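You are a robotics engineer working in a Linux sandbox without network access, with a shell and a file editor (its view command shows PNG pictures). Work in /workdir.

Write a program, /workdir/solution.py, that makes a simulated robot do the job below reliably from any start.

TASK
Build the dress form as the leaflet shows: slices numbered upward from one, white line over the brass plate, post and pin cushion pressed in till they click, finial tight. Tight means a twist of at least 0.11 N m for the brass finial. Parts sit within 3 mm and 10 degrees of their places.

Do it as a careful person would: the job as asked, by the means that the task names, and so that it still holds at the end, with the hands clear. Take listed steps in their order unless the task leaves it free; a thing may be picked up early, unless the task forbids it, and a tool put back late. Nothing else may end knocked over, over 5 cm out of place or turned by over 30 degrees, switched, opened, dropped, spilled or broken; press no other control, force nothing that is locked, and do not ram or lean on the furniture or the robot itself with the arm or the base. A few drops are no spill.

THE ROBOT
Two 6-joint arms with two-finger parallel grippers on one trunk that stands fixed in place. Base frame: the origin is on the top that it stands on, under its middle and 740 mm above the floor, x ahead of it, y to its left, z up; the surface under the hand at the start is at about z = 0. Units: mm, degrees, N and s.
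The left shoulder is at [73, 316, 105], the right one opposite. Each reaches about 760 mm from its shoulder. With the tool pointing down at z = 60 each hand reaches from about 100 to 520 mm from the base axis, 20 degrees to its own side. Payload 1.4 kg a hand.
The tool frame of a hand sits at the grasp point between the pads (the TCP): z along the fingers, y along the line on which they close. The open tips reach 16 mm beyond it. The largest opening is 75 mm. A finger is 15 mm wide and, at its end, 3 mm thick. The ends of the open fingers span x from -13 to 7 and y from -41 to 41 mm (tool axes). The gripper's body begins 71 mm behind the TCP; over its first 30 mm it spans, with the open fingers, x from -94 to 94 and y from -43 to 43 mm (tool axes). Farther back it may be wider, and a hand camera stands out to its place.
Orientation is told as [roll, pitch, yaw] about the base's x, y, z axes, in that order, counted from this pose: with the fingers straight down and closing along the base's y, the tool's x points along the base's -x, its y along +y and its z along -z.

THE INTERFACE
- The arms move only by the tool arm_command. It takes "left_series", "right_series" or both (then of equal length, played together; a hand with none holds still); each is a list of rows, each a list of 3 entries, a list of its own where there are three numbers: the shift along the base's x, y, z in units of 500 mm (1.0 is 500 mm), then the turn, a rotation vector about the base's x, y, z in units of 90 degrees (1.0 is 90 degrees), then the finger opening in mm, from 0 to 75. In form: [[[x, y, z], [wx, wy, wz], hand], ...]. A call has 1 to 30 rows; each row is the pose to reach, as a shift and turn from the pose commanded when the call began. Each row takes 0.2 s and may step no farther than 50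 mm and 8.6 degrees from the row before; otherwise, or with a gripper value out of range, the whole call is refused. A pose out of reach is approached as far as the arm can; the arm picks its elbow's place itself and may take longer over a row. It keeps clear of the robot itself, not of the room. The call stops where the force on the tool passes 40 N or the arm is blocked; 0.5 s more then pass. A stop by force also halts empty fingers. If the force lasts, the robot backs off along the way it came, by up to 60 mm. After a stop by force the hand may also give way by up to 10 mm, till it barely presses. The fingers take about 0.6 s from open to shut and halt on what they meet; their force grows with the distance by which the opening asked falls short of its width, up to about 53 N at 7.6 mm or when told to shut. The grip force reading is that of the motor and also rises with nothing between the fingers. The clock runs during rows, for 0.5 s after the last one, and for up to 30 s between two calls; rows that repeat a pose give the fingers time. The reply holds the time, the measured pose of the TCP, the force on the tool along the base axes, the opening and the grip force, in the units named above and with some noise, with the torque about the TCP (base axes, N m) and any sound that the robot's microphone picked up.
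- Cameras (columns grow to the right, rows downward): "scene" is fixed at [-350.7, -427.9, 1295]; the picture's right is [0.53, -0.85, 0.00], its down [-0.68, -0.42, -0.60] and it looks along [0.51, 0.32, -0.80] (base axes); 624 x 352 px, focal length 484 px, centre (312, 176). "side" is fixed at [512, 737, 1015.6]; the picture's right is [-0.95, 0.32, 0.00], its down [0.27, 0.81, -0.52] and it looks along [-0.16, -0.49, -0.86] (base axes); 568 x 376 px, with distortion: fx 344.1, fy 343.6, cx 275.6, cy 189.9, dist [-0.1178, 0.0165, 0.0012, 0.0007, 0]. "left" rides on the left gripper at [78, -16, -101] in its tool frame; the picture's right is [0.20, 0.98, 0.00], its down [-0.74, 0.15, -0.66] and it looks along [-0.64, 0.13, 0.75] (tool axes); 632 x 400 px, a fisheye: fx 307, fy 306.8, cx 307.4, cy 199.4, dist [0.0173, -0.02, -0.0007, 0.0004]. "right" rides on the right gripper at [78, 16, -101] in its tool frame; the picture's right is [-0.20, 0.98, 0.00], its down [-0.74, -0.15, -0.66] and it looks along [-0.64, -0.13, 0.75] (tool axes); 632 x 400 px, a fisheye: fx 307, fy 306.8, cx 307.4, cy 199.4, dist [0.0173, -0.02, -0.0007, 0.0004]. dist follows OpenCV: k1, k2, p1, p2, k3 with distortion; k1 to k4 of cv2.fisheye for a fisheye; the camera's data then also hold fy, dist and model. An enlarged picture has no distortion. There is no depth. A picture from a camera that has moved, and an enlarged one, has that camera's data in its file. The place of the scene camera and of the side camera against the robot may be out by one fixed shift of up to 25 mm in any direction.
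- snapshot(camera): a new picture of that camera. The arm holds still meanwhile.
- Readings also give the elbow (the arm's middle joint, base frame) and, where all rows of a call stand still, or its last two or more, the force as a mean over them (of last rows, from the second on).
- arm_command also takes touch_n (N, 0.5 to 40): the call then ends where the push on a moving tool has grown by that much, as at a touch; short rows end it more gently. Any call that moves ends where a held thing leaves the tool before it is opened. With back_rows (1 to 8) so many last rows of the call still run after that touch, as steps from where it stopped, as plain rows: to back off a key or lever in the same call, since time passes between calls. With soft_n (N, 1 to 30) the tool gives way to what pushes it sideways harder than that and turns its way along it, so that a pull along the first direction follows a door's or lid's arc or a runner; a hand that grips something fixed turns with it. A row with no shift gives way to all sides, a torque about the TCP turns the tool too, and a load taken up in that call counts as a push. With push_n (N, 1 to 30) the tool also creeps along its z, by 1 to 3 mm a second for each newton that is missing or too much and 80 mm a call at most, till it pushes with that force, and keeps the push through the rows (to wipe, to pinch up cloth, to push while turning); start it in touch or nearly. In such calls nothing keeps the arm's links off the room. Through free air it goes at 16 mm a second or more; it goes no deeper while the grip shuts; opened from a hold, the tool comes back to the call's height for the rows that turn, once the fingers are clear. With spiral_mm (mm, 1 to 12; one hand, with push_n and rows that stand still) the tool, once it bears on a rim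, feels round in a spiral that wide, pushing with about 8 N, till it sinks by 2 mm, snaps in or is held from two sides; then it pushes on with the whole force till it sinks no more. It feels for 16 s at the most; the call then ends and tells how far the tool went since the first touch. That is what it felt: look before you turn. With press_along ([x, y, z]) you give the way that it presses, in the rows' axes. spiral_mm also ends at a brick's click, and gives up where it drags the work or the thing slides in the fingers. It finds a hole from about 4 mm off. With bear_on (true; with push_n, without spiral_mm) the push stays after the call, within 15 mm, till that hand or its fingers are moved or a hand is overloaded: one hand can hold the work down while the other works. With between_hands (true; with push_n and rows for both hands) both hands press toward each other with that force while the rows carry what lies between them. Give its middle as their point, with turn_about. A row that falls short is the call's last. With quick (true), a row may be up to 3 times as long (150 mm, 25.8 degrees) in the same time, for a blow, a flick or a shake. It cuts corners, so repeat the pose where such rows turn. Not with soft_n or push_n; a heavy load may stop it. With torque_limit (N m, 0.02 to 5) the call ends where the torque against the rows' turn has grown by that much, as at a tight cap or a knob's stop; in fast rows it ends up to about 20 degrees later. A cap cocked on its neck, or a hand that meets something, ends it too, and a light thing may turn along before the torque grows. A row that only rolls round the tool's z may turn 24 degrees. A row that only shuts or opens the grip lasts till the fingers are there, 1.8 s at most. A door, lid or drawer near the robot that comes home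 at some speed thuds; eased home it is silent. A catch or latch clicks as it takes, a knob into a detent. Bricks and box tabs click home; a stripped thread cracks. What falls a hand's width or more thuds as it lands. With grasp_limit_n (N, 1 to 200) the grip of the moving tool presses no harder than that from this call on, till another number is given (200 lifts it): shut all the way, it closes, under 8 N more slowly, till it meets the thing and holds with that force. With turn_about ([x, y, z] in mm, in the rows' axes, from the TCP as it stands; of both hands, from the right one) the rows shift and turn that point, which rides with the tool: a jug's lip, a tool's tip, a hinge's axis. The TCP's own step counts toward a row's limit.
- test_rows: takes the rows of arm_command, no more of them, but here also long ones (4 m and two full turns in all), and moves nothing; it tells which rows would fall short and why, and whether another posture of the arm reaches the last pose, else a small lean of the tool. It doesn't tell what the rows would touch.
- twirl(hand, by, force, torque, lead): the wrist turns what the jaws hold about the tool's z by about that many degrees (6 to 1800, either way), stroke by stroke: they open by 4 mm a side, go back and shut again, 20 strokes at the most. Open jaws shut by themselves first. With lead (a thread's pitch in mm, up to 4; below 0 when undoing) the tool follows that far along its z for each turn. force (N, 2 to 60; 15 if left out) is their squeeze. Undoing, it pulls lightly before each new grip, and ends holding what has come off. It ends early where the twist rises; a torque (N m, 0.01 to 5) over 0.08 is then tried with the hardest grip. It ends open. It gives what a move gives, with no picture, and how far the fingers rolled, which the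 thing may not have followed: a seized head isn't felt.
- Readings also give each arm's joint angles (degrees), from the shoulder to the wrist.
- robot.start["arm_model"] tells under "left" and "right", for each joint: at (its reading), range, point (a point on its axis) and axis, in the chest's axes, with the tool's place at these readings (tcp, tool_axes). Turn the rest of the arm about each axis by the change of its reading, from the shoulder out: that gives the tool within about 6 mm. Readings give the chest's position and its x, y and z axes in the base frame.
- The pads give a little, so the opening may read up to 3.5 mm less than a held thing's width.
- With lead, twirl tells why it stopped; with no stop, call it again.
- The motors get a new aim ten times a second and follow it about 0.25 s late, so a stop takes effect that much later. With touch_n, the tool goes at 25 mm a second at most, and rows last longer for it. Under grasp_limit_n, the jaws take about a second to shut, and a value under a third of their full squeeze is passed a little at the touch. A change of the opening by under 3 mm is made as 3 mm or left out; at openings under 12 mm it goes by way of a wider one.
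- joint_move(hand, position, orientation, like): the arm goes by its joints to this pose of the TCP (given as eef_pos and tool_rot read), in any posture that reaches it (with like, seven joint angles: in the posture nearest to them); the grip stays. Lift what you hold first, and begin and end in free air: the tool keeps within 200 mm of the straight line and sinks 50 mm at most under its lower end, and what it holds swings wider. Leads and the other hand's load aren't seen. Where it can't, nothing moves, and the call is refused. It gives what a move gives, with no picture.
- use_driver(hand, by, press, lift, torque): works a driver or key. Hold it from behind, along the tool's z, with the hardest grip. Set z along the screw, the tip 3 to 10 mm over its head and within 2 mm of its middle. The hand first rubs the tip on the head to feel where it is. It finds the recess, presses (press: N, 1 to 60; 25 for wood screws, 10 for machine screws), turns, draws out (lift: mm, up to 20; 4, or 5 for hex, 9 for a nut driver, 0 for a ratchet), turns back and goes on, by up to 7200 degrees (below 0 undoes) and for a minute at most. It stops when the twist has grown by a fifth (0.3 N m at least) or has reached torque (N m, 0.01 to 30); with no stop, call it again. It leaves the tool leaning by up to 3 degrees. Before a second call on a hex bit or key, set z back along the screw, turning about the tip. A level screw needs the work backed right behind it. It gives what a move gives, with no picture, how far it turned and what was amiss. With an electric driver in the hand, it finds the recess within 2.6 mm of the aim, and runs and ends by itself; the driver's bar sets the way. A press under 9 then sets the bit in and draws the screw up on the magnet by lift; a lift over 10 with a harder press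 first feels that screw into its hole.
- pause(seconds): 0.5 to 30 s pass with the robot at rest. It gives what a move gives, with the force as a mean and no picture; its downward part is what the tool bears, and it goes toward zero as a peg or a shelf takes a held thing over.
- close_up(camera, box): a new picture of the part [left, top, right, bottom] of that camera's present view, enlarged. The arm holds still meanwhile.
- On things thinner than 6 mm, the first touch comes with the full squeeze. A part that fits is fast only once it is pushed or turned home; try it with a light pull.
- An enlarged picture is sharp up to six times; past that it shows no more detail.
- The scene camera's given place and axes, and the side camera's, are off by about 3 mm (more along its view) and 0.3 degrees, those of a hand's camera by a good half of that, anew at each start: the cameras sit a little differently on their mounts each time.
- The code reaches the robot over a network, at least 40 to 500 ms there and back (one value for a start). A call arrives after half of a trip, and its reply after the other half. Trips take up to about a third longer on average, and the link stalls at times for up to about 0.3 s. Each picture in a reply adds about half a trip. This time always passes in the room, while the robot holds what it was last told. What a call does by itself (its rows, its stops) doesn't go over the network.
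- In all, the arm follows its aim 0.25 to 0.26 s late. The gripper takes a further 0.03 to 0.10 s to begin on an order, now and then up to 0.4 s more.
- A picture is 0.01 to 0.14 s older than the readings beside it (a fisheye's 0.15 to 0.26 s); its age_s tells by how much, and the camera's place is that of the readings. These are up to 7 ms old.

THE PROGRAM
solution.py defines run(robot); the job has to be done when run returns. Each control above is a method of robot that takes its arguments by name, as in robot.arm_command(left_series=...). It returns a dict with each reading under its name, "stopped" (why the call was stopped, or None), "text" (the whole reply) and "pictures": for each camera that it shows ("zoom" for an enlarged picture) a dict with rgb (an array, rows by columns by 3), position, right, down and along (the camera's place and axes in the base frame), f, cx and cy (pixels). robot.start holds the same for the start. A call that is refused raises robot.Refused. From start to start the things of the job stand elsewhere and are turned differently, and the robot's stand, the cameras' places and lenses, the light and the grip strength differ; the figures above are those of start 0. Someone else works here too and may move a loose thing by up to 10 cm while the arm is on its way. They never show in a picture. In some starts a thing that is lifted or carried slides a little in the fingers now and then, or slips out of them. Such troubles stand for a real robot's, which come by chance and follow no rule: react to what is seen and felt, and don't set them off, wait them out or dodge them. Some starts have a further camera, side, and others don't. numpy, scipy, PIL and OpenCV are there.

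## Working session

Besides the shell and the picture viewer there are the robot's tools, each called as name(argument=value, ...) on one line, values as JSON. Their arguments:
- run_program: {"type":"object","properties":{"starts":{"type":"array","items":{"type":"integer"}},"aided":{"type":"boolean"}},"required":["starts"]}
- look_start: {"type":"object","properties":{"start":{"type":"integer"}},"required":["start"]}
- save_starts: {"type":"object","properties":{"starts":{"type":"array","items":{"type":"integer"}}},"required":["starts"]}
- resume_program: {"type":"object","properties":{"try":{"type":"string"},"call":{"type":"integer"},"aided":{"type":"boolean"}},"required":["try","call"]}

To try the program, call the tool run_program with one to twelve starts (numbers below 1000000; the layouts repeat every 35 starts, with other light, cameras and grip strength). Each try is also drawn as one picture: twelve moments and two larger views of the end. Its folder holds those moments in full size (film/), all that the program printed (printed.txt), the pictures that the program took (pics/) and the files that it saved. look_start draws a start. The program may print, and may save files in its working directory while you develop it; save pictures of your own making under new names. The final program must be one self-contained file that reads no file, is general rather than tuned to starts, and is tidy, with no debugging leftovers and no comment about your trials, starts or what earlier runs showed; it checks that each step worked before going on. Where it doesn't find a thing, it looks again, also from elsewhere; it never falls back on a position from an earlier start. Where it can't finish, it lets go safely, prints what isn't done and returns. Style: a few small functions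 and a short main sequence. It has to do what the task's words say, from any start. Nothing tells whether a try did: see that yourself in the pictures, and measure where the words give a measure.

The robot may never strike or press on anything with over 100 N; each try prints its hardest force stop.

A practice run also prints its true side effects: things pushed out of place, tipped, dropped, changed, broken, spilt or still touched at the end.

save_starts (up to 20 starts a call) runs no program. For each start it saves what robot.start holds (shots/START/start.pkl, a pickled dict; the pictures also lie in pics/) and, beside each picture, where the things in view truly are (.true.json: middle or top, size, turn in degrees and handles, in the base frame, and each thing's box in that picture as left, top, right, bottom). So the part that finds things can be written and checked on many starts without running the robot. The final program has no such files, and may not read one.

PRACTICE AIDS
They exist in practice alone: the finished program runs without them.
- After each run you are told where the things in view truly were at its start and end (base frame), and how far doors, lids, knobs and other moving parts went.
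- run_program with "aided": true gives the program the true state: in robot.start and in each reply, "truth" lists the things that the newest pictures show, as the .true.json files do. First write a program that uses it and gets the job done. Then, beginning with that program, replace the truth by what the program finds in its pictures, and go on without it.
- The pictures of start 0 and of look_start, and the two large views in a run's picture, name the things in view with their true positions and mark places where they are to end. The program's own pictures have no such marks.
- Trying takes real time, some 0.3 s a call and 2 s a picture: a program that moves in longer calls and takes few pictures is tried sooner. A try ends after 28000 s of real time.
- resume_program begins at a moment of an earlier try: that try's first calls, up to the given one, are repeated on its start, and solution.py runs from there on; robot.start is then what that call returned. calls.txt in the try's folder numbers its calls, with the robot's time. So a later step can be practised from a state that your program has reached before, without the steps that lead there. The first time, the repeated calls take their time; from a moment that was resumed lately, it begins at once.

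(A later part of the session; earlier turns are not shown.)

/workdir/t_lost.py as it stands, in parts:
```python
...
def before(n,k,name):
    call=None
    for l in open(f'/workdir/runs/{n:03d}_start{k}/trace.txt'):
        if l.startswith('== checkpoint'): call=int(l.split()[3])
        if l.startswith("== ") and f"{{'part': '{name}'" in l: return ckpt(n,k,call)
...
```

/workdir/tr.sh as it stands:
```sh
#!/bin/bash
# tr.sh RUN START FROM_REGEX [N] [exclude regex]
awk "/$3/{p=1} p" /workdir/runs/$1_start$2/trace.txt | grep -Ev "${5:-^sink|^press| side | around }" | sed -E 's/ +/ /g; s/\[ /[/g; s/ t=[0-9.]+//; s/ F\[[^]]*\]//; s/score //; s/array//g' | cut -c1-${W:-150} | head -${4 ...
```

View /workdir/v/a.png

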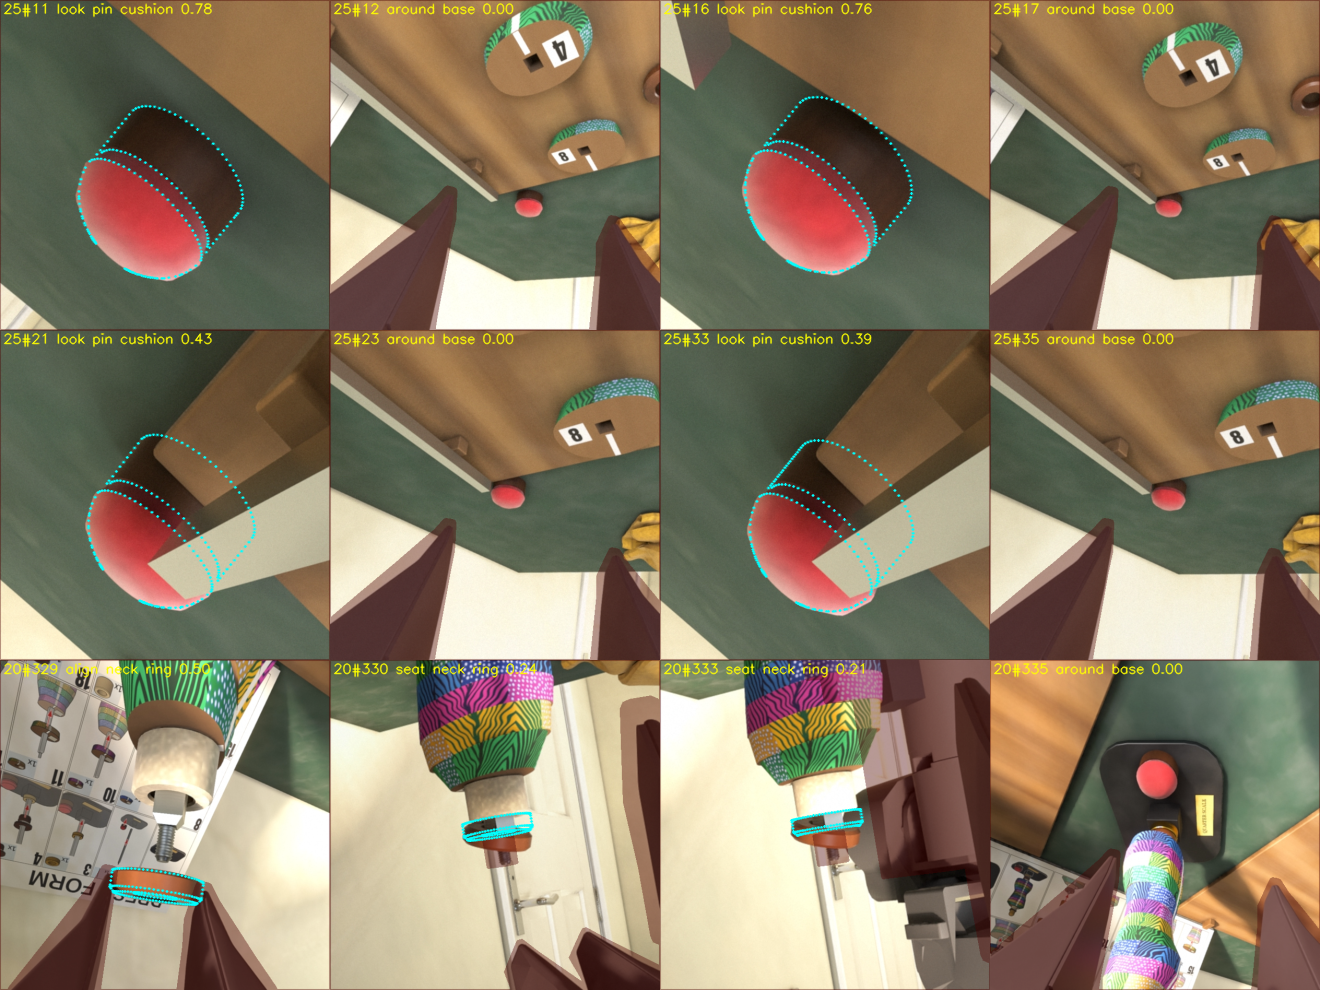

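```bash
cd /workdir && grep -E "^hooked|^dragged|nips" runs/044_start25/trace.txt | cut -c1-200 | head -8; echo; grep -E -A3 " nips" runs/0{35,39,40,41,42,43,44}_start*/trace.txt | grep -E "nips|hooked|dragged" | grep -v start25 | sed -E 's/ +/ /g; s/runs.//; s/trace.txt//' | cut -c1-170 | head -40; cat src/c_arm.py | grep -v "^ *trace("
```

```text
restage left t=357.2 [342.9 426.9  88.7] F[ 0.1  0.6 -0.7] gap 49.8 part=pin cushion nips to=[  -0. -140.    8.] tilt=61.0 askew=-50.0
hooked left t=390.5 [475.5 883.   36. ] F[ 0.2 -1.1  0.4] gap 0.0 off=[ 1.9  3.6 10. ]
dragged left t=402.5 [473.8 739.9  38.8] F[-0.7 -0.5 -0.2] gap 0.0 off=[   0.1 -139.5   12.8]
restage left t=426.2 [412.8 639.4 165.4] F[-1.2 -0.2 -0.3] gap 74.6 part=pin cushion nips to=[ -47.9 -131.6    8. ] tilt=61.0 askew=-50.0
hooked left t=450.6 [498.  868.5  37.4] F[0.2 1.4 0.1] gap 0.0 off=[ 4.   4.6 11.8]
dragged left t=462.4 [449.1 732.   37.4] F[-1.3 -0.1  0.3] gap 0.0 off=[ -44.8 -131.9   11.8]
restage left t=485.9 [400.8 627.9 166.8] F[-0.6 -0.7 -0.2] gap 74.9 part=pin cushion nips to=[-64.3 -76.6   8. ] tilt=64.3 askew=-50.0
restage left t=548.9 [245.1 806.7 126.6] F[ 0.2 -1.7 -0.7] gap 74.9 part=pin cushion nips to=[-64.3 -76.6   8. ] tilt=62.7 askew=-50.0

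043_start19/:restage left t=3364.6 [393. 582. 104.] F[-0.2 -0.4 -0.9] gap 75.1 part=slice 12 nips to=[ -0. -40. 0.] cost=12.3 tilt=40.0 askew=-0.0
043_start19/-hooked left t=3387.8 [545.3 448.1 20.2] F[0.1 0. 1.1] gap 35.7 off=[ 1.4 -1.5 1. ]
043_start19/-dragged left t=3393.2 [545.5 409.7 24.6] F[ 0.6 -0.1 1.5] gap 35.0 off=[ 1.6 -39.9 5.5]
043_start50/:restage left t=745.5 [471.4 452.5 138.2] F[-0.4 0. 0.5] gap 75.0 part=pin cushion nips to=[-6.9 39.4 0. ] cost=12.2 tilt=40.0 askew=-0.0
043_start50/-hooked left t=787.1 [484.4 513.6 18.6] F[-0.7 -0.4 0. ] gap 35.2 off=[-0.4 0.8 1.7]
043_start50/-dragged left t=792.5 [476.8 553.6 19.9] F[ 0.1 -0.5 0. ] gap 35.2 off=[-8. 40.8 2.9]
043_start50/:restage left t=820.1 [454.9 435.8 123.7] F[-0.3 0.3 0.7] gap 75.0 part=pin cushion nips to=[ 6.9 -39.4 0. ] cost=11.9 tilt=40.0 askew=0.0
043_start50/-hooked left t=866.3 [477.4 555.3 17.4] F[ 1. -0.2 0. ] gap 35.0 off=[0.5 0.6 0.5]
043_start50/-dragged left t=871.7 [483.9 514.8 20.4] F[-1.3 0.2 -0.6] gap 35.0 off=[ 6.9 -39.9 3.5]
043_start50/:restage left t=898.9 [457.6 422.6 122. ] F[-0.2 -0.3 -0.5] gap 75.0 part=pin cushion nips to=[ 0. 40. 0.] cost=13.0 tilt=40.0 askew=-0.0
043_start50/-hooked left t=940.9 [483.5 516.2 15.4] F[-0.7 -0.1 -0.4] gap 35.4 off=[-0.3 0.4 -1.1]
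043_start50/-dragged left t=946.3 [482.7 556.3 19.1] F[-0.4 -1.2 -0.1] gap 35.4 off=[-1.1 40.4 2.6]
043_start50/:restage left t=974.3 [459. 440.1 122. ] F[-0.9 0.5 -0.1] gap 75.0 part=pin cushion nips to=[ -0. -40. 0.] cost=12.0 tilt=40.4 askew=-10.5
043_start50/-hooked left t=1021.7 [485.7 556.9 21.7] F[ 0.1 -0.7 -0.2] gap 35.2 off=[1.7 0.5 3.2]
043_start50/-dragged left t=1027.1 [484.4 515.8 23.4] F[-0.3 0.3 -0.1] gap 35.2 off=[ 0.4 -40.6 4.9]
043_start50/:restage left t=1089.2 [226.6 213.5 103.5] F[-0.3 0.3 0.1] gap 75.0 part=pin cushion nips to=[ 6.9 39.4 0. ] cost=13.7 tilt=40.4 askew=10.5
043_start50/-hooked left t=1115.2 [482.8 513.5 16.7] F[-1.6 -0.7 -0.1] gap 35.6 off=[-0.5 -0.1 -1.6]
043_start50/-dragged left t=1120.6 [489.2 552.4 19.3] F[ 0.6 -0.5 0.9] gap 35.6 off=[ 5.8 38.8 0.9]
043_start50/:restage left t=1148.0 [463.1 438. 123. ] F[-0.1 -0.1 0.2] gap 74.5 part=pin cushion nips to=[ -6.9 -39.4 0. ] cost=11.6 tilt=40.0 askew=-0.0
043_start50/-hooked left t=1190.4 [490.6 554.8 17.9] F[ 2. -0.6 0.7] gap 35.4 off=[ 1.2 -0.2 1.1]
043_start50/-dragged left t=1195.8 [482.1 516.1 18.5] F[-0.5 0.3 0. ] gap 35.4 off=[ -7.3 -39. 1.7]
043_start50/:restage left t=1223.3 [458.9 423.3 122.1] F[-1.1 0.5 -0.4] gap 75.0 part=pin cushion nips to=[ 6.9 39.4 0. ] cost=13.8 tilt=41.5 askew=-20.8
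043_start50/-hooked left t=1266.2 [480.4 520. 20.1] F[-0.1 0.3 1. ] gap 36.8 off=[-0.4 -1.2 0.1]
043_start50/-dragged left t=1271.6 [487.5 559.1 20.7] F[ 0.2 -1.2 0. ] gap 36.8 off=[ 6.7 38. 0.7]
043_start50/:restage left t=1299.7 [459.7 441.9 122.4] F[-1.6 0.3 -0.2] gap 75.0 part=pin cushion nips to=[ -0. -40. 0.] cost=12.0 tilt=40.0 askew=-0.0
043_start50/-hooked left t=1344.4 [488.7 556.7 17.9] F[-0.8 -0.3 0.6] gap 35.9 off=[-0.1 0.6 1. ]
043_start50/-dragged left t=1349.8 [489.1 517.2 20.7] F[ 1.2 0.4 -0.4] gap 35.9 off=[ 0.2 -38.9 3.8]
043_start50/:restage left t=1411.2 [227.5 214. 104.8] F[0. 1.3 0.4] gap 74.8 part=pin cushion nips to=[-6.9 39.4 0. ] cost=14.0 tilt=40.0 askew=-0.0
043_start50/-hooked left t=1435.1 [487.2 519.8 17.5] F[-0.4 0.3 0.4] gap 35.4 off=[ 0. -0. 0.9]
043_start50/-dragged left t=1440.5 [480.4 560.2 19.9] F[ 0.6 -0.1 0.2] gap 35.4 off=[-6.7 40.4 3.4]
044_start20/:restage left t=1895.2 [227.5 730.9 163.2] F[-0.1 0.5 -1.3] gap 74.9 part=slice 5 nips to=[ -70. -121.2 8. ] tilt=48.0 askew=-0.0
044_start20/-hooked left t=1924.0 [305.8 899.2 20.7] F[-0.6 -3.3 0.5] gap 39.4 off=[1.7 2.7 0.7]
044_start24/:restage left t=260.3 [325. 437.6 90.3] F[ 0. 0. -1.6] gap 49.9 part=pin cushion nips to=[-121.2 -70. 8. ] tilt=49.1 askew=-20.8
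044_start24/-hooked left t=286.8 [561.5 748.9 25.6] F[-0.7 -0.2 -0.3] gap 34.4 off=[1.1 1.8 3.6]
044_start24/-dragged left t=298.3 [439.8 677.5 34.2] F[-0.1 0. 0.3] gap 34.4 off=[-120.6 -69.6 12.2]


# ---------------------------------------------------------------- one arm

OFFSET, SAG, MOUNT_TURN, MOUNT_SHIFT, FOOT_SHIFT = slice(0, 6), 6, slice(7, 10), slice(10, 13), slice(13, 16)
ERROR_SPREAD = np.array([1.5, 1.5, 1.5, 4, 4, 4, 0.3, 0.2, 0.2, 0.2, 1.5, 1.5, 2.0, 6, 4, 4])


class Arm:
    """One arm: its readings, its calibration and its elementary moves.

    Poses going in and out are true poses; the calibration turns them into readings and back.
    """

    def __init__(self, robot, name):
        self.robot, self.name, self.reply = robot, name, robot.start
        self.foot = np.array([*robot.start["arm_model"][name]["point"][0][:2], 0.0])
        self.side = np.sign(self.foot[1])
        self.errors, self.stand = np.zeros(len(ERROR_SPREAD)), frame()
        self.aim, self.lead, self.gap, self.load, self.held = self.joints, np.zeros(6), 75.0, None, None
        self.fisheye = Picture(robot.start["pictures"][name], name, None, None, self.gap)
        self.given_mount = self.fisheye.mount = inv(self.reading) @ self.fisheye.read_pose
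        self.sounds = ""

    def value(self, key):
        return np.array(self.reply[f"{self.name}_{key}"], float)

    @property
    def reading(self):
        axes = Rotation.from_euler("xyz", self.value("tool_rot"), degrees=True).as_matrix()
        return frame(axes @ DOWN, self.value("eef_pos"))

    @property
    def clicked(self):
        """Tells if something has been heard to click home and not to pop out again."""
        return bool(re.search("snap|click", self.sounds.split("pop")[-1]))

    def read_joints(self, reading):
        return solve_joints(reading, self.foot)

    @property
    def joints(self):
        yaw, lift, _, bend, pitch, swing, spin = self.value("joint angles")
        q = self.read_joints(self.reading)
        told = np.array([-self.side * yaw, lift, bend, pitch, self.side * (swing - 90), self.side * spin])
        return q if np.abs(q - told).max() < 1 else told

    def slack(self, q, errors=None):
        """True joint angles less the read ones."""
        errors = self.errors if errors is None else errors
        reach = np.sin(np.radians(q[..., 1])) + 0.6 * np.sin(np.radians(q[..., 1] + q[..., 2] - FOREARM_BEND))
        return errors[OFFSET] + errors[SAG] * reach[..., None] * np.eye(6)[1]

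    def true_pose(self, q, errors=None):
        errors = self.errors if errors is None else errors
        return self.stand @ links(q + self.slack(q, errors), self.foot + errors[FOOT_SHIFT])[-1]

    def mount(self, errors=None):
        errors = self.errors if errors is None else errors
        return self.given_mount @ frame(rot(errors[MOUNT_TURN]), errors[MOUNT_SHIFT])

    @property
    def pose(self):
        return self.true_pose(self.joints)

    def joints_for(self, pose, margin=2.0):
        """Joint readings at which the tool truly has this pose; nan where there are none."""
        q = solve_joints(inv(self.stand) @ pose, self.foot + self.errors[FOOT_SHIFT])
        q = q - self.slack(q)
        inside = leeway(q).min(-1) > margin
        return np.where(inside[..., None], q, np.nan)

    def reaches(self, poses, margin=2.0):
        return bool(np.isfinite(self.joints_for(np.asarray(poses), margin)).all())

    def play(self, joints, rest=0, **options):
        """Commands a series of joint readings, as far as there are any. Returns why it was stopped, or None.

        Each joint is told to go a little farther, by as much as its friction holds it back.
        """
        within = np.logical_and.accumulate(np.isfinite(joints).all(1))
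        series = [self.aim + self.lead]
        for q in joints[within]:
            self.aim, self.lead = q, np.clip(self.lead + 4 * (q - self.aim), -JOINT_LAG, JOINT_LAG)
            series.append(self.aim + self.lead)
        stopped = self.command(links(series + series[-1:] * rest, self.foot)[-1], **options)
        self.feel_load()
        return stopped or (None if within.all() else "out of reach")

    def feel_load(self):
        if self.load and (self.value("finger_gap") < 3 or "left the tool" in str(self.reply["stopped"])):
            part, self.load = self.load, None
            part.lose(self.pose[:3, 3])
            raise Failed(f"the {part.name} slipped out of the fingers")

    def command(self, readings, **options):
        """Moves the tool from the first of these poses through the others."""
        readings = [readings[0]] + [pose for a, b in zip(readings, readings[1:]) for pose in between(a, b, 48, 8.3)]
        while len(readings) > 1:
            origin, size = readings[0], 1
            while size < min(30, len(readings) - 1) and apart(readings[size + 1], origin)[1] < 150:
                size += 1
            rows = [[((pose[:3, 3] - origin[:3, 3]) / 500).tolist(),
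                     (rotvec(pose @ inv(origin)) / 90).tolist(), float(self.gap)] for pose in readings[1:size + 1]]
            self.reply = self.robot.arm_command(**{f"{self.name}_series": rows}, **options)
            self.sounds += " ".join(line for line in self.reply["text"].splitlines() if line.startswith("heard"))
            if self.reply["stopped"]:
                self.aim, self.lead = self.joints, np.zeros(6)
                return self.reply["stopped"]
            if short := re.search(r"out of reach.*?row (\d+)", self.reply["text"]):
                reached = self.read_joints(readings[int(short[1]) - 1])
                self.aim = reached - self.lead if np.isfinite(reached).all() else self.joints
                return "out of reach"
            readings = readings[size:]
        return None

    @property
    def goal(self):
        """The true pose that was last commanded."""
        return self.true_pose(self.aim)

    def reckon(self):
        """Counts further moves from where the arm is, not from where it was told to be."""
        self.aim = self.joints

    def follow(self, poses, rest=0, **options):
        return self.play(self.joints_for(np.array(poses), margin=-1), rest, **options)

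    def line(self, pose, step=15.0, rest=0, **options):
        """Moves straight to a pose."""
        return self.follow(between(self.goal, pose, step), rest, **options)

    def settle(self, pose, within=0.7, tries=6):
        """Comes to rest at a nearby pose in free air; the last bit is made up by halves, as the joints jitter."""
        for _ in range(tries):
            distance, angle = apart(self.pose, pose)
            if distance < within and angle < within:
                break
            self.reckon()
            if distance < 3.5 and self.reaches(pose, -1):
                self.aim = (self.aim + self.joints_for(pose, -1)) / 2
            self.line(pose, rest=1)
        self.reckon()

    def grip(self, gap, force=200):
        self.gap = min(gap, 75)
        self.play(self.aim[None], rest=1, grasp_limit_n=force)
        return float(self.value("finger_gap"))

    def press(self, origin, force):
        """Sets the soft joints off from a posture so that the tool pushes down with a force and nothing else."""
        slopes = (links(origin + 0.01 * np.eye(6), self.foot)[-1][:, 2, 3] - links(origin, self.foot)[-1][2, 3]) / 0.01
        goal = origin - force * slopes * np.degrees(1e-3) / JOINT_STIFFNESS
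        return self.play(joint_steps(self.aim, goal, 1.0), rest=1)

    def place_camera(self, picture):
        read = links(picture.joints, self.foot)[-1]
        picture.pose = self.true_pose(picture.joints) @ self.mount() @ inv(read @ self.given_mount) @ picture.read_pose
        picture.mount = inv(self.true_pose(picture.joints)) @ picture.pose
        return picture

    def picture(self, data):
        return self.place_camera(Picture(data, self.name, self.joints, None, float(self.value("finger_gap"))))

    def snapshot(self):
        return self.picture(self.robot.snapshot(camera=self.name)["pictures"][self.name])

    def close_up(self, point, radius):
        """An enlarged picture of what lies within a radius of a point."""
        local = apply(inv(self.pose @ self.mount()), point)
        height, width = self.fisheye.rgb.shape[:2]
        half = np.clip(self.fisheye.focal[0] * radius / norm(local), 53, 150)
        u, v = np.clip(self.fisheye.pixels(local), half, [width - half, height - half])
        corners = [int(u - half), int(v - half), int(u + half), int(v + half)]
        return self.picture(self.robot.close_up(camera=self.name, box=corners)["pictures"]["zoom"])

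    def hand_solids(self, gap):
        """The hand's convex pieces, in the tool frame."""
        camera = apply(self.mount(), box((-12, 12), (-12, 12), (-24, 0)))
        stalk = np.array([box((-20, -10), (-5, 5), (-140, -130))[0], (camera[:, :, 0] + camera.mean((0, 1, 2))) / 2])
        return finger_solids(gap) + [PALM, MOTOR, camera, stalk]

    def hand_points(self, gap):
        """Points on the hand, in the tool frame."""
        return np.concatenate([filled(solid, 15 if solid is MOTOR else 9) for solid in self.hand_solids(gap)])

    def body(self, q, hand):
        """Points on the arm and on the hand for rows of joint readings, and whether the hand spares its own arm."""
        shoulder, elbow, end, _, pose = self.stand @ links(q + self.slack(q), self.foot + self.errors[FOOT_SHIFT])
        hand = apply(pose, hand)
        beside = apply(inv(shoulder), hand)
        beside[..., 2] -= np.clip(beside[..., 2], 0, UPPER_ARM)
        post = hand - self.foot - UP * np.clip(hand[..., 2:], 0, SHOULDER[2])
        points = [apply(shoulder, UPPER_POINTS), apply(elbow, FORE_POINTS), apply(end, WRIST_POINTS), hand]
        return np.concatenate(points, -2), np.minimum(norm(beside), norm(post)).min(-1) > 59

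    def points_at(self, q):
        return self.body(q[None], self.hand_points(75.0))[0][0]

    @property
    def points(self):
        return self.points_at(self.joints)

    @property
    def hulls(self):
        return [apply(self.pose, filled(solid, 20)) for solid in self.hand_solids(float(self.value("finger_gap")))]


UPPER_POINTS = filled(box((-32, 32), (-32, 32), (90, 300)), 22)
FORE_POINTS = filled(box((-55, 45), (-32, 32), (0, 280)), 22)
WRIST_POINTS = filled(box((-30, 85), (-32, 32), (-105, 0)), 22)


# ---------------------------------------------------------------- free space

class Ground:
    """Heights of everything on the table, on a grid; the arms keep above it."""

    CELL, CORNER, SHAPE = 2.0, np.array([-120.0, -900.0]), (480, 1050)
    PLACES = np.moveaxis(np.indices(SHAPE), 0, -1) * CELL + CORNER

    def __init__(self, heights=None):
        self.heights = np.zeros(self.SHAPE, np.float32) if heights is None else heights.astype(np.float32)

    @classmethod
    def cells(cls, points):
        index = np.rint((np.asarray(points)[..., :2] - cls.CORNER) / cls.CELL).astype(int)
        return np.clip(index[..., 0], 0, cls.SHAPE[0] - 1), np.clip(index[..., 1], 0, cls.SHAPE[1] - 1)

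    @classmethod
    def distances(cls, mask):
        """The distance from the nearest cell of a mask, in the place of heights."""
        return cls(cv2.distanceTransform((~mask).astype(np.uint8), cv2.DIST_L2, 5) * cls.CELL)

    def at(self, points):
        return self.heights[self.cells(points)]

    def with_solid(self, points):
        """The ground with the outline of these points raised to the highest of them."""
        heights, mask = self.heights.copy(), np.zeros(self.SHAPE, np.uint8)
        cv2.fillConvexPoly(mask, cv2.convexHull(np.stack(self.cells(points)[::-1], -1).astype(np.int32)), 1)
        heights[mask > 0] = np.maximum(heights[mask > 0], np.max(np.asarray(points)[:, 2]))
        return Ground(heights)

    def with_points(self, points, radius):
        heights = np.zeros(self.SHAPE, np.float32)
        np.maximum.at(heights, self.cells(points), points[:, 2])
        return Ground(np.maximum(self.heights, Ground(heights).grown(radius).heights))

    def grown(self, radius, how=cv2.MORPH_DILATE):
        size = 2 * int(round(radius / self.CELL)) + 1
        return Ground(cv2.morphologyEx(self.heights, how, cv2.getStructuringElement(cv2.MORPH_ELLIPSE, (size, size))))

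    def opened(self, radius):
        return self.grown(radius, cv2.MORPH_OPEN)

    @property
    def surface(self):
        return np.dstack([self.PLACES, self.heights])


class Room:
    """Tells how far an arm stays from the floor it may graze and from the things it has to avoid."""

    MARGINS = np.array([1.5, 4, 8, 14, 22])

    def __init__(self, arm, floor, things):
        self.arm, self.floor = arm, floor
        grown = np.array([things.grown(margin).heights for margin in self.MARGINS])
        self.tops = np.where(grown > 0, grown + self.MARGINS[:, None, None], -99).astype(np.float32)

    def margins(self, q, hand):
        """Room above the floor and around things, for rows of joint readings; negative where there is none."""
        points, spared = self.arm.body(q, hand)
        rows, columns = Ground.cells(points)
        free = (points[..., 2] > self.tops[:, rows, columns]).all(-1) & spared
        return (points[..., 2] - self.floor.heights[rows, columns]).min(-1), np.where(free.T, self.MARGINS, -1).max(-1)

    def margin(self, poses, gap, spare=2.0):
        """Room around things for poses of the hand; negative where a pose is barred."""
        q = self.arm.joints_for(np.reshape(poses, (-1, 4, 4)), spare)
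        result, hand = np.full(len(q), -1.0), self.arm.hand_points(gap)
        inside = np.flatnonzero(np.isfinite(q[:, 0]))
        for part in np.split(inside, range(100, len(inside), 100)) if len(inside) else []:
            above, around = self.margins(q[part], hand)
            result[part] = np.where(above > -3, around, -1)
        return result.reshape(np.shape(poses)[:-2])


def joint_steps(a, b, size):
    count = int(np.max(np.abs(b - a) * [1.5, 1.3, 1.2, 0.8, 0.7, 0.6]) / size) + 1
    return a + (b - a) * np.arange(1, count + 1)[:, None] / count


def find_path(start, goal, is_free, rng):
    """Waypoints in joint space between two free postures, by two trees that grow together; or None."""
    def passes(a, b):
        return is_free(joint_steps(a, b, 2.0)).all()

    low = np.minimum(np.minimum(start, goal) - 10, [start[0] - 20, -70, 50, 20, -30, -60])
    high = np.maximum(np.maximum(start, goal) + 10, [start[0] + 20, 30, 150, 84, 30, 60])
    low, high = np.maximum(low, JOINT_LOW + 3), np.minimum(high, JOINT_HIGH - 3)
    trees = [[[start]], [[goal]]]
    path = [start, goal] if passes(start, goal) else None
    for turn in range(1500):
        if path:
            break
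        grow, meet = trees[turn % 2], trees[1 - turn % 2]
        wish = rng.uniform(low, high)
        branch = min(grow, key=lambda way: norm(way[-1] - wish))
        step = branch[-1] + (wish - branch[-1]) * min(1, rng.uniform(10, 60) / norm(wish - branch[-1]))
        if passes(branch[-1], step):
            grow.append(branch + [step])
            other = min(meet, key=lambda way: norm(way[-1] - step))
            if passes(step, other[-1]):
                path = (grow[-1] + other[::-1])[::-1 if turn % 2 else 1]
    for _ in range(30 if path and len(path) > 2 else 0):
        fine = [start] + [q for a, b in zip(path, path[1:]) for q in joint_steps(a, b, 12.0)]
        i, j = sorted(rng.choice(len(fine), 2, replace=False))
        if passes(fine[i], fine[j]):
            path = fine[:i + 1] + fine[j:]
    return path


def row_steps(path, foot):
    """Cuts a joint path into evenly long rows that the arm accepts."""
    fine = np.concatenate([path[:1]] + [joint_steps(a, b, 0.4) for a, b in zip(path, path[1:])])
    poses = links(fine, foot)[-1]
    distance, angle = apart(poses[1:], poses[:-1])
    progress = np.concatenate([[0], np.cumsum(np.maximum(distance / 36, angle / 6.8))])
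    count = int(progress[-1]) + 1
    marks = np.concatenate([[0.4], np.arange(1, count), [count - 0.4, count]]) * progress[-1] / count
    return fine[np.minimum(np.searchsorted(progress, marks), len(fine) - 1)]


def travel(room, goal):
    """Moves the room's arm, with what it holds, through free air to a pose."""
    arm = room.arm
    ends = np.array([arm.joints, arm.joints_for(goal)])
    hand, places = arm.hand_points(max(arm.gap, float(arm.value("finger_gap")))), arm.true_pose(ends)
    hand = np.concatenate([hand, apply(arm.held, arm.load.solid)]) if arm.load else hand

    def clearance(q):
        above, around = room.margins(q, hand)
        return np.minimum(above / 2, around)

    at_ends = clearance(ends)
    if at_ends[1] < 0:
        raise Blocked(f"no room for the {arm.name} arm")

    def is_free(q):
        distance, angle = apart(arm.true_pose(q)[:, None], places)
        needed = (at_ends - [slack, 3] + (distance + 2 * angle) / 6).min(1)
        return clearance(q) >= np.minimum(needed, most)

    for most, slack in ((22, 3), (8, 3), (4, 8), (4, 20)):
        path = find_path(*ends, is_free, np.random.default_rng(0))
        if path:
            arm.reckon()
            stopped = arm.play(row_steps(np.array(path), arm.foot), rest=2)
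            if not stopped:
                return
            if stopped != "out of reach":
                raise Failed(f"the {arm.name} arm was stopped on its way: {stopped}")
            arm.line(shifted(arm.pose, 30 * UP), rest=1)
            break
    raise Blocked(f"no free way for the {arm.name} arm")
```

```bash
cd /workdir && W=150 ./tr.sh 044 24 "mount.*pin cushion" 400 " side | around |^press|held" | awk '/mount.*post/{exit} {print}' | grep -Ev "^error|align" | head -70; echo; W=150 ./tr.sh 044 29 "mount.*neck ring" 40
```

```text
== mount {'part': 'pin cushion', 'cpu': 135}
restage left [325. 437.6 90.3] gap 49.9 part=pin cushion nips to=[-121.2 -70. 8. ] tilt=49.1 askew=-20.8
#7 look pin cushion 0.78 at [563.2 748.8 1.5] lean 0 moved [-2.6 1.2 1.5] [-0.4 -0.1 0. ]
hooked left [561.5 748.9 25.6] gap 34.4 off=[1.1 1.8 3.6]
dragged left [439.8 677.5 34.2] gap 34.4 off=[-120.6 -69.6 12.2]
found [478. 700. 0.] {'pin cushion': (np.float64(0.77), ([441., 673., 22.]))}
fetch left [272.6 714.5 103.2] gap 75.0 part=pin cushion cost=[2.5 0. ] tilt=25.0
#12 look pin cushion 0.85 at [440.3 672.6 8.8] lean 0 moved [-0.9 -0.5 0.7] [-0.1 -0.2 -0. ]
at left [439.7 671.8 26.7] gap 49.0 off=[0.5 -0.4 0.4]
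gripped left [439. 671.5 26.8] gap 34.9 want=36.7
sink left [284.5 396.6 41.9] gap 34.8 depth=-2.9 lead=1.7 off=[0.7 0.3] turn=[0.3 -0.2 -0.1]
sink left [283.2 396.1 38.5] gap 34.8 depth=0.5 lead=1.7 off=[-0.6 -0.1] turn=[0.2 -0.1 -0.2]
sink left [283.7 396.1 35. ] gap 34.8 depth=3.9 lead=0.1 off=[-0.1 -0.1] turn=[0.3 -0.3 -0.1]
sink left [283.4 395.9 31.2] gap 34.8 depth=7.7 lead=0.0 off=[-0.4 -0.3] turn=[0.3 -0.2 -0.1]
sink left [283.8 396.1 27.7] gap 34.8 depth=11.2 lead=0.0 off=[0. -0.1] turn=[0.3 -0.2 -0.1]
!! short 165 ["left hand out of reach, approached as far as the arm can: row 2 (row 2: the arm would meet the robot's body; short by 3.0 mm and 1.0 de
STUCK left [282.8 396.7 26.9] gap 34.8 
sink left [285.2 397.3 41.9] gap 34.8 depth=-3.3 lead=2.2 off=[2.1 0.5] turn=[-0.1 -0.3 -0. ]
sink left [282.7 396.3 37.8] gap 34.8 depth=0.8 lead=1.7 off=[-0.4 -0.5] turn=[0.1 -0.6 -0. ]
sink left [282.9 396.3 35.3] gap 34.8 depth=3.3 lead=1.0 off=[-0.2 -0.5] turn=[0.1 -0.6 -0. ]
sink left [283.2 396.7 31. ] gap 34.8 depth=7.6 lead=0.2 off=[0.1 -0.2] turn=[0.1 -0.6 -0. ]
sink left [283.2 396.9 28. ] gap 34.8 depth=10.6 lead=0.7 off=[0.1 0. ] turn=[0. -0.5 -0. ]
!! short 193 ["left hand out of reach, approached as far as the arm can: row 2 (row 2: the arm would meet the robot's body; short by 6.0 mm and 1.0 de
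STUCK left [282.7 396.6 26.9] gap 34.8 
sink left [283.7 396.1 40.8] gap 34.8 depth=-2.0 lead=1.7 off=[0.4 -0.2] turn=[0.3 -0.1 0. ]
sink left [282.4 396.6 37.6] gap 34.8 depth=1.1 lead=1.1 off=[-0.9 0.3] turn=[0.1 -0. 0.2]
sink left [283.2 396.9 34.8] gap 34.8 depth=3.9 lead=0.7 off=[-0.1 0.6] turn=[0.2 -0.1 0.2]
sink left [282.9 396.1 31.3] gap 34.8 depth=7.4 lead=0.7 off=[-0.4 -0.2] turn=[0.1 -0. 0.1]
sink left [282.9 396.4 27.7] gap 34.8 depth=11.0 lead=0.6 off=[-0.3 0.1] turn=[0.2 -0.1 0.2]
!! short 216 ["left hand out of reach, approached as far as the arm can: row 2 (row 2: the arm would meet the robot's body; short by 3.0 mm and 1.0 de
STUCK left [282.9 395.6 26.7] gap 34.8 
sink left [283.4 394.8 40.4] gap 34.8 depth=-1.6 lead=0.4 off=[1.2 -0.8] turn=[0.1 -0.4 -0. ]
sink left [282.6 396. 39.1] gap 34.8 depth=-0.4 lead=1.3 off=[0.5 0.5] turn=[0.1 -0.4 -0. ]
sink left [282.7 396.2 35.3] gap 34.8 depth=3.4 lead=0.0 off=[0.6 0.7] turn=[0.3 -0.5 -0.1]
sink left [282.2 396.3 31.4] gap 34.8 depth=7.4 lead=0.0 off=[0. 0.8] turn=[0.3 -0.7 -0. ]
sink left [282.4 396.3 28.1] gap 34.8 depth=10.7 lead=0.2 off=[0.3 0.8] turn=[0.3 -0.5 0. ]
!! short 238 ["left hand out of reach, approached as far as the arm can: row 2 (row 2: the arm would meet the robot's body; short by 8.0 mm and 2.0 de
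STUCK left [282.4 396. 27. ] gap 34.8 
FAILED the pin cushion does not go into its place {}
put left [439.1 671. 27.8] gap 34.8 off=[-1.3 -0.3 0.3]
#47 look pin cushion 0.83 at [439.6 674.1 9.3] lean 0 moved [-0.6 1.5 0.4] [-0.1 -0. 0. ]
#48 base base 0.81 at [327.6 431.4 10.1] lean 0 moved [-0.8 -0.9 1. ] [-0. -0. -0.9]
fetch left [314.6 469.8 106. ] gap 74.8 part=pin cushion cost=[2.4 0. ] tilt=25.0
#49 look pin cushion 0.83 at [439.5 674. 9.2] lean 0 moved [-0.2 -0.2 -0. ] [0.1 0.1 -0. ]
at left [439.3 672.9 27.8] gap 48.8 off=[0.2 -0.6 -0.2]
gripped left [439.6 673.6 27.3] gap 35.1 want=36.7
sink left [283.5 396.7 43.3] gap 35.1 depth=-3.6 lead=1.7 off=[1.3 1.7] turn=[0.3 -0.3 -0. ]
sink left [282.5 395.3 40.1] gap 35.1 depth=-0.4 lead=2.0 off=[0.4 0.3] turn=[0.3 -0. -0.2]
sink left [283.1 395.4 36.2] gap 35.1 depth=3.5 lead=0.0 off=[0.9 0.4] turn=[0.4 -0.3 -0.2]
sink left [283.7 395.5 32.5] gap 35.1 depth=7.1 lead=0.0 off=[1.5 0.6] turn=[0.4 -0.3 -0.2]
sink left [283.5 395.8 29.6] gap 35.1 depth=10.1 lead=0.6 off=[1.4 0.9] turn=[0.5 -0.5 -0.1]
sink left [283.5 396. 27.9] gap 35.1 depth=11.8 lead=0.8 off=[1.3 1.1] turn=[0.5 -0.5 -0.1]
!! short 295 ["left hand out of reach, approached as far as the arm can: row 2 (row 2: the arm would meet the robot's body; short by 8.0 mm and 2.0 de
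STUCK left [283.8 395.4 27.3] gap 35.1 
sink left [283.7 397.6 42. ] gap 35.1 depth=-2.6 lead=0.6 off=[0.5 0.4] turn=[0.1 -0.4 0.1]
sink left [283.4 396.4 39.1] gap 35.1 depth=0.3 lead=0.8 off=[0.2 -0.8] turn=[0.1 -0.4 0. ]
sink left [283.3 396.3 35.6] gap 35.1 depth=3.8 lead=0.0 off=[0.1 -0.9] turn=[0.1 -0.4 0. ]
sink left [283.2 396.8 31.5] gap 35.1 depth=7.9 lead=0.0 off=[0. -0.4] turn=[0.1 -0.4 0.1]
sink left [283.3 397.2 27.8] gap 35.1 depth=11.7 lead=0.0 off=[0.1 0. ] turn=[0.1 -0.4 0.2]
!! short 322 ["left hand out of reach, approached as far as the arm can: row 2 (row 2: the arm would meet the robot's body; short by 9.0 mm and 2.0 de
STUCK left [283.2 396.8 27.4] gap 35.1 
sink left [284.4 396.9 41.7] gap 35.1 depth=-2.4 lead=0.9 off=[1. 0.6] turn=[0.1 -0.5 0.2]
sink left [283.5 396. 38.6] gap 35.1 depth=0.7 lead=0.7 off=[0.1 -0.4] turn=[0.1 -0.4 0.2]
sink left [283.5 396.3 36.3] gap 35.1 depth=3.0 lead=1.2 off=[0.1 0. ] turn=[0.1 -0.5 0.2]
sink left [283.2 396.1 32.2] gap 35.1 depth=7.1 lead=0.6 off=[-0.2 -0.2] turn=[0.1 -0.4 0.2]
sink left [283.3 396. 28.4] gap 35.1 depth=10.9 lead=0.3 off=[-0.1 -0.3] turn=[0.1 -0.5 0.2]
!! short 346 ["left hand out of reach, approached as far as the arm can: row 2 (row 2: the arm would meet the robot's body; short by 12.0 mm and 3.0 d
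STUCK left [283.8 396. 27.4] gap 35.1 
sink left [284.2 396.5 42. ] gap 35.1 depth=-2.8 lead=0.8 off=[0.7 0.3] turn=[0.3 -0.3 0.1]
sink left [283.6 395.9 38.7] gap 35.1 depth=0.5 lead=0.8 off=[0. -0.3] turn=[0.3 -0.2 0.1]

== mount {'part': 'neck ring', 'cpu': 605}
fetch left [299.5 241.5 298.3] gap 40.0 part=neck ring cost=[5.6 0.1] tilt=90.0
#317 look neck ring 0.07 at [276. -116.3 24.2] lean 91 moved [1.6 -0.7 0.1] [0. 0.1 -0.5]
FAILED the neck ring is not where it was {}
#318 base base 0.76 at [326.8 240.2 9.7] lean 0 moved [1.8 1.3 1.1] [-0. -0.1 -0. ]
#319 seat neck ring 0.23 at [326.5 240.1 244.9] lean 0 moved [-0.1 -0.1 -0.9] [-0. -0. -0.]
#320 seat neck ring 0.41 at [325.4 240.1 243.1] lean 8 moved [-1.1 -0.1 -9.9] [-7.7 0.7 -0. ]
found [278. -117. 0.] {}
found [327. 240. 0.] {}
found [328. -68. 0.] {}
found [128. -68. 0.] {}
found [328. -268. 0.] {}
found [128. -268. 0.] {}
found [328. 132. 0.] {}
found [528. -68. 0.] {}
found [128. 132. 0.] {}
found [263. 128. 0.] {}
found [528. -268. 0.] {}
found [528. 132. 0.] {}
found [328. 332. 0.] {}
FAILED no place for the left camera {}
#373 base base 0.75 at [326.5 238.5 10. ] lean 0 moved [-0.4 -1.7 0.2] [-0. -0. -0.4]
#374 seat neck ring 0.19 at [325.9 238.5 244.9] lean 0 moved [-0.1 -0.1 -1.1] [-0. -0.1 0. ]
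#375 seat neck ring 0.32 at [326.1 238.5 243.2] lean 8 moved [0.1 -0. -10. ] [-8.2 0.1 0. ]
found [326. 238. 0.] {}
found [128. 532. 0.] {}
found [128. 332. 0.] {}
found [128. 732. 0.] {}
found [328. 532. 0.] {}
found [328. 332. 0.] {}
found [328. 732. 0.] {}
found [215. 137. 0.] {}
found [273. 120. 0.] {}
found [128. 132. 0.] {}
found [528. 532. 0.] {'neck ring': (np.float64(0.58), ([519., 502., 11.]))}
fetch left [357.2 422.4 102.7] gap 75.0 part=neck ring cost=[0.8 0. ] tilt=40.0
#420 look neck ring 0.75 at [518.7 503.1 7.1] lean 21 moved [1.1 0.7 -0.1] [-0.2 -0.6 0. ]
at left [519. 501.6 23.9] gap 44.0 off=[2.2 0.1 0.5]
gripped left [518.6 501.4 25.5] gap 30.9 want=32.0
#421 held neck ring 0.81 at [513.6 497.9 64.3] lean 21 moved [-0.2 0.2 -0.2] [0.1 0. -0. ]
```

```bash
cd /workdir && awk '/mount.*pin cushion/{p=1} /mount.*post/{exit} p' runs/044_start24/trace.txt | grep -E "^press|^!!|STUCK|^fetch" | sed -E 's/ +/ /g; s/ t=[0-9.]+//' | cut -c1-130 | awk 'NR<=12 || NR>72' | tail -48; for k in 20 21 22 23 26 27 28 29; do awk '/mount.*pin cushion/{p=1} /mount.*collar/{exit} p' runs/044_start$k/trace.txt | grep -E -A1 "^!!" | sed -E 's/ +/ /g; s/ t=[0-9.]+//' | cut -c1-110 | grep -v "^--"; done
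```

```text
fetch left [272.6 714.5 103.2] F[ 1. -0.3 -0.8] gap 75.0 part=pin cushion cost=[2.5 0. ] tilt=25.0
press left [282.8 395.4 26. ] F[0.5 0.5 4.6] gap 34.8 force=6
press left [282.2 395.7 25.4] F[1.1 0.7 9.9] gap 34.8 force=11
press left [280.7 394.8 24.6] F[ 0.8 0.8 14.1] gap 34.8 force=16
!! short 165 ["left hand out of reach, approached as far as the arm can: row 2 (row 2: the arm would meet the robot's body; short 
STUCK left [282.8 396.7 26.9] F[ 0. 0. -0.6] gap 34.8 
press left [282.2 396.5 26.2] F[1.2 0.5 3.5] gap 34.8 force=6
press left [281.3 396.3 25.4] F[1.1 0.2 9.3] gap 34.8 force=11
press left [280.2 395.1 24.7] F[ 0. 0.3 14.3] gap 34.8 force=16
!! short 193 ["left hand out of reach, approached as far as the arm can: row 2 (row 2: the arm would meet the robot's body; short 
STUCK left [282.7 396.6 26.9] F[ 0.1 -0.5 0.8] gap 34.8 
press left [282. 396.5 26. ] F[1.6 0.5 5.4] gap 34.8 force=6
!! call 269 ['heard: snap'] None
press left [275.2 387. 24. ] F[ 1.2 1.2 14.1] gap 34.9 force=16
!! short 270 ["left hand out of reach, approached as far as the arm can: row 1 (row 1: the arm would meet the 
== checkpoint call 275 cpu=612 before after mount pin cushion
!! call 393 ['heard: snap'] None
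press left [319.6 421.1 213.1] F[-0.5 1.2 15. ] gap 9.0 force=16
!! call 153 ['heard: snap'] None
press left [365.6 103.2 24.6] F[ 0.5 0. 16.1] gap 35.0 force=16
!! call 231 ['heard: snap'] None
press left [323.3 143.9 212.9] F[ 0.1 -0.3 16.9] gap 9.2 force=16
!! call 133 ['heard: snap'] None
press left [363.2 105.2 23.4] F[ 0.1 0. 14.6] gap 35.2 force=16
!! call 199 ['heard: snap'] None
press left [316.9 148.8 212.8] F[ 1.6 0.7 18.2] gap 9.3 force=16
!! call 229 ['heard: snap'] None
press right [297.3 -98.4 25.2] F[ 0. -0.2 12. ] gap 34.8 force=11
!! call 325 [] stopped in row 5 (right hand): the held thing left the tool; the commanded pose is now the meas
FAILED the post slipped out of the fingers {}
!! call 459 ['heard: snap'] None
press right [330. -58.2 211.5] F[-0.6 -0.2 15.9] gap 9.2 force=16
!! call 147 ['heard: snap'] None
press left [373.2 111.5 25. ] F[-0.1 -1.5 11.2] gap 35.0 force=11
!! call 215 ['heard: snap'] None
press left [325.8 153.1 211.3] F[-1.6 1.5 13.2] gap 9.2 force=16
!! call 193 ['heard: snap'] None
press left [277.3 292.3 24.1] F[ 1.5 -2.5 13.6] gap 34.5 force=16
!! call 276 ['heard: snap'] None
press left [327.3 308.9 210.7] F[ 0.7 0. 15.5] gap 9.0 force=16
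!! call 135 ['heard: snap'] None
press left [379.8 106.7 25.9] F[ 0. 1. 12.2] gap 34.8 force=11
!! call 231 ['heard: snap'] None
press left [336.3 146.2 213.8] F[-1. -2.1 14.3] gap 9.0 force=16
!! call 302 ['heard: snap'] None
press left [376.9 213.8 25.3] F[ 2.8 -1.3 20.1] gap 34.7 force=21
!! call 379 ['heard: snap'] None
press left [320.1 241.2 212.8] F[-0.8 0.6 13.8] gap 9.2 force=16
```

```bash
cd /workdir && sed -n 95,193p src/a_geom.py; cat src/g_bench.py
```

```text
    cosine = ((a[..., :3, :3] * b[..., :3, :3]).sum((-1, -2)) - 1) / 2
    return norm(a[..., :3, 3] - b[..., :3, 3]), np.degrees(np.arccos(np.clip(cosine, -1, 1)))


def flat(at, yaw=0.0):
    return frame(rot(UP * yaw), at)


def tool(at, azimuth, tilt=0.0, spin=0.0):
    """Hand pose whose fingers lean from straight down toward the azimuth; the camera trails them."""
    return frame(rot(UP * azimuth) @ rot(np.multiply(tilt, [0, -1, 0])) @ rot(UP * spin) @ DOWN, at)


def between(a, b, step=20.0, turn=6.0):
    """Poses along the straight way from a (left out) to b."""
    distance, angle = apart(a, b)
    count = int(max(distance / step, angle / turn)) + 1
    part = np.arange(1, count + 1)[:, None] / count
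    return frame(rot(part * rotvec(b @ inv(a))) @ a[:3, :3], a[:3, 3] + part * (b[:3, 3] - a[:3, 3]))


def filled(corners, step):
    """Points spread over a box-like solid given by its 2 x 2 x 2 corners."""
    grid = np.array(corners, float)
    for axis in range(3):
        low, high = np.take(grid, [0], axis), np.take(grid, [1], axis)
        count = int(norm(high - low).max() / step) + 2
        grid = np.concatenate([low + (high - low) * t for t in np.linspace(0, 1, count)], axis)
    skin = np.ones(grid.shape[:3], bool)
    skin[1:-1, 1:-1, 1:-1] = False
    return grid[skin]


def box(xs, ys, zs):
    return np.array([[[(x, y, z) for z in zs] for y in ys] for x in xs], float)


# ---------------------------------------------------------------- the arm's build

SHOULDER = np.array([20.0, 0.0, 105.0])
UPPER_ARM, FOREARM, FOREARM_BEND, WRIST_LINK = 264.0, 252.2, 13.76, 74.0
WRIST_TO_TCP = np.array([44.0, 0.0, 166.3])
JOINT_LOW = np.array([-140.0, -88, 16, -88, -88, -118])
JOINT_HIGH = np.array([140.0, 118, 175, 88, 88, 118])
JOINT_STIFFNESS = np.radians([80.0, 80, 80, 10, 10, 10])
JOINT_LAG = np.array([0.15, 0.27, 0.1, 0.3, 0.22, 0.25])
FINGER_SECTIONS = [(16, -9, 7, 3), (6, -14, 7, 5), (-20, -36, 8, 12), (-48, -66, 10, 19),
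                   (-62, -94, 11, 23), (-78, -94, 11, 23)]


def links(q, foot):
    """Shoulder, elbow, forearm end, wrist and tool pose for joint angles q."""
    q = np.asarray(q, float)
    swing = frame(rot(q[..., :1] * UP), foot)

    def pitched(angle):
        return frame(rot(angle[..., None] * [0, 1, 0]))

    shoulder = swing @ frame(at=SHOULDER) @ pitched(q[..., 1])
    elbow = shoulder @ frame(at=UP * UPPER_ARM) @ pitched(q[..., 2] - FOREARM_BEND)
    end = elbow @ frame(at=UP * FOREARM) @ pitched(q[..., 3] + FOREARM_BEND - 180)
    wrist = end @ frame(at=-UP * WRIST_LINK) @ frame(rot(q[..., 4:5] * [1, 0, 0]))
    hand = wrist @ frame(rot(q[..., 5:6] * UP) @ DOWN) @ frame(at=WRIST_TO_TCP)
    return shoulder, elbow, end, wrist, hand


def solve_joints(pose, foot):
    """Joint angles for a tool pose; nan where it is out of reach."""
    wrist = pose[..., :3, 3] - pose[..., :3, :3] @ WRIST_TO_TCP - foot
    yaw = heading(wrist)
    m = rot(-yaw[..., None] * UP) @ pose[..., :3, :3] @ DOWN
    pitch = np.arctan2(m[..., 0, 2], m[..., 2, 2])
    out = norm(wrist[..., :2]) + WRIST_LINK * np.sin(pitch) - SHOULDER[0]
    high = wrist[..., 2] + WRIST_LINK * np.cos(pitch) - SHOULDER[2]
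    cosine = (out ** 2 + high ** 2 - UPPER_ARM ** 2 - FOREARM ** 2) / (2 * UPPER_ARM * FOREARM)
    bend = np.arccos(np.where(np.abs(cosine) <= 1, cosine, np.nan))
    lift = np.arctan2(out, high) - np.arctan2(FOREARM * np.sin(bend), UPPER_ARM + FOREARM * np.cos(bend))
    bend = bend + np.radians(FOREARM_BEND)
    rest = [lift, bend, np.pi + pitch - lift - bend, np.arcsin(np.clip(-m[..., 1, 2], -1, 1)),
            np.arctan2(m[..., 1, 0], m[..., 1, 1])]
    return np.stack([yaw, *np.degrees(rest)], -1)


def leeway(q):
    """How far each joint is from its ends; toward the stretched elbow, that counts by the reach that is left."""
    left = np.minimum(q - JOINT_LOW, JOINT_HIGH - q)
    left[..., 2] = np.minimum(left[..., 2], (q[..., 2] - FOREARM_BEND) ** 2 / 160 - 1.1)
    return left


def finger_solids(gap):
    """Convex pieces of both fingers, in the tool frame."""
    return [np.array([[[(x, side * (gap / 2 + y), z) for y in (0, thick)] for x in (back, front)]
                      for z, back, front, thick in pair])
            for side in (-1, 1) for pair in zip(FINGER_SECTIONS, FINGER_SECTIONS[1:])]


PALM = box((-94, 12), (-45, 45), (-95, -71))
MOTOR = box((-85, -12), (-31, 31), (-195, -95))


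# ---------------------------------------------------------------- the table

class Bench:
    """What is known of the table: its floor, what stands on it for good, the kit and the arms."""

    def __init__(self, robot):
        self.arms = [Arm(robot, "left"), Arm(robot, "right")]
        self.base, self.parts = base_plate(), kit()
        self.cushion, self.post, self.finial = self.parts[0], self.parts[1], self.parts[-1]
        self.centre = self.wood = self.sheet = None
        self.pictures, self.rng = [], np.random.default_rng(0)
        self.discord = np.zeros(3)    # from where the watching arm sees the form to where the building arm does
        self.floor = Ground()
        self.fixed = Ground(40 + 2 * np.maximum(0, Ground.PLACES[..., 0] - 480))

    @property
    def mishaps(self):
        return Failed, self.arms[0].robot.Refused

    def other(self, arm):
        return self.arms[arm is self.arms[0]]

    def nearest(self, point):
        return min(self.arms, key=lambda arm: norm(point - arm.foot))

    @property
    def builder(self):
        return self.nearest(self.base.pose[:3, 3])

    def footing(self):
        """The floor with the base's plate."""
        return self.floor if self.base.pose is None else self.floor.with_solid(self.base.points)

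    def stand(self):
        """Heights of the robot's own stand and of the fixed things."""
        ground = self.fixed.with_points(np.array([[0, 0, 900.0]]), 38).with_points(np.array([[0, 0, 130.0]]), 62)
        for arm in self.arms:
            ground = ground.with_points(np.array([arm.foot + UP * 110]), 40)
            ground = ground.with_solid(arm.foot + box((-56, 56), (-119, 119), (0, 54)).reshape(-1, 3))
        return ground

    def things(self, *without):
        """The same with the base and the parts that are not in a hand."""
        ground = self.stand()
        if self.base.pose is not None and self.base not in without:
            ground = ground.with_solid(apply(self.base.pose, box((-16, 16), (-16, 16), (0, SOCKET)).reshape(-1, 3)))
        for part in self.parts:
            if part.last_pose is not None and part not in without and all(part is not arm.load for arm in self.arms):
                ground = ground.with_solid(part.points)
        return ground

    def room(self, arm, *without, alone=False, built=False):
        """The free space for an arm; alone leaves the other arm out, built counts the finished form in."""
        other, ground = self.other(arm), self.things(*without)
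        if built:
            ground = ground.with_solid(oval(POST + 20, 42) + self.base.pose[:3, 3])
        if not alone:
            ground = ground.with_points(other.points, 16)
        return Room(arm, self.footing(), ground)

    def move(self, arm, pose, berth=0.0):
        """Takes an arm to a pose; the other one makes way where it has to, or would be nearer than the berth."""
        other = self.other(arm)
        if not arm.reaches(pose):
            raise Failed(f"a pose is out of the {arm.name} arm's reach")
        distance = norm(arm.points_at(arm.joints_for(pose))[::7, None] - other.points[::7]).min()
        if distance < berth or self.room(arm).margin(pose, 75.0) < self.room(arm, alone=True).margin(pose, 75.0):
            self.park(other, pose)
        try:
            travel(self.room(arm), pose)
        except Blocked:
            self.park(other, pose)
            travel(self.room(arm), pose)

    def park(self, arm, others_goal=None):
        """Folds an arm back, toward its own side as far as there is room, and clear of where the other one is to go."""
        azimuths, other = arm.side * np.array([15, 0, -15, 30, -30, 50, 70, 90]), self.other(arm)
        poses = np.array([tool(arm.foot + 150 * toward(azimuth) + UP * 190, azimuth, 25) for azimuth in azimuths])
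        room = self.room(arm, alone=True).margin(poses, arm.gap)
        if others_goal is not None:
            needed = Ground().with_points(other.points_at(other.joints_for(others_goal)), 16).heights > 0
            room = np.minimum(room, [Ground.distances(needed).at(arm.points_at(q)).min() / 1.5 for q in arm.joints_for(poses)])
        if apart(arm.pose, poses[room.argmax()])[0] > 15:
            travel(self.room(arm), poses[room.argmax()])

    def set_base(self, pose):
        self.base.pose = pose
        for part in self.parts:
            if part.mounted:
                part.pose = pose @ part.seat
```

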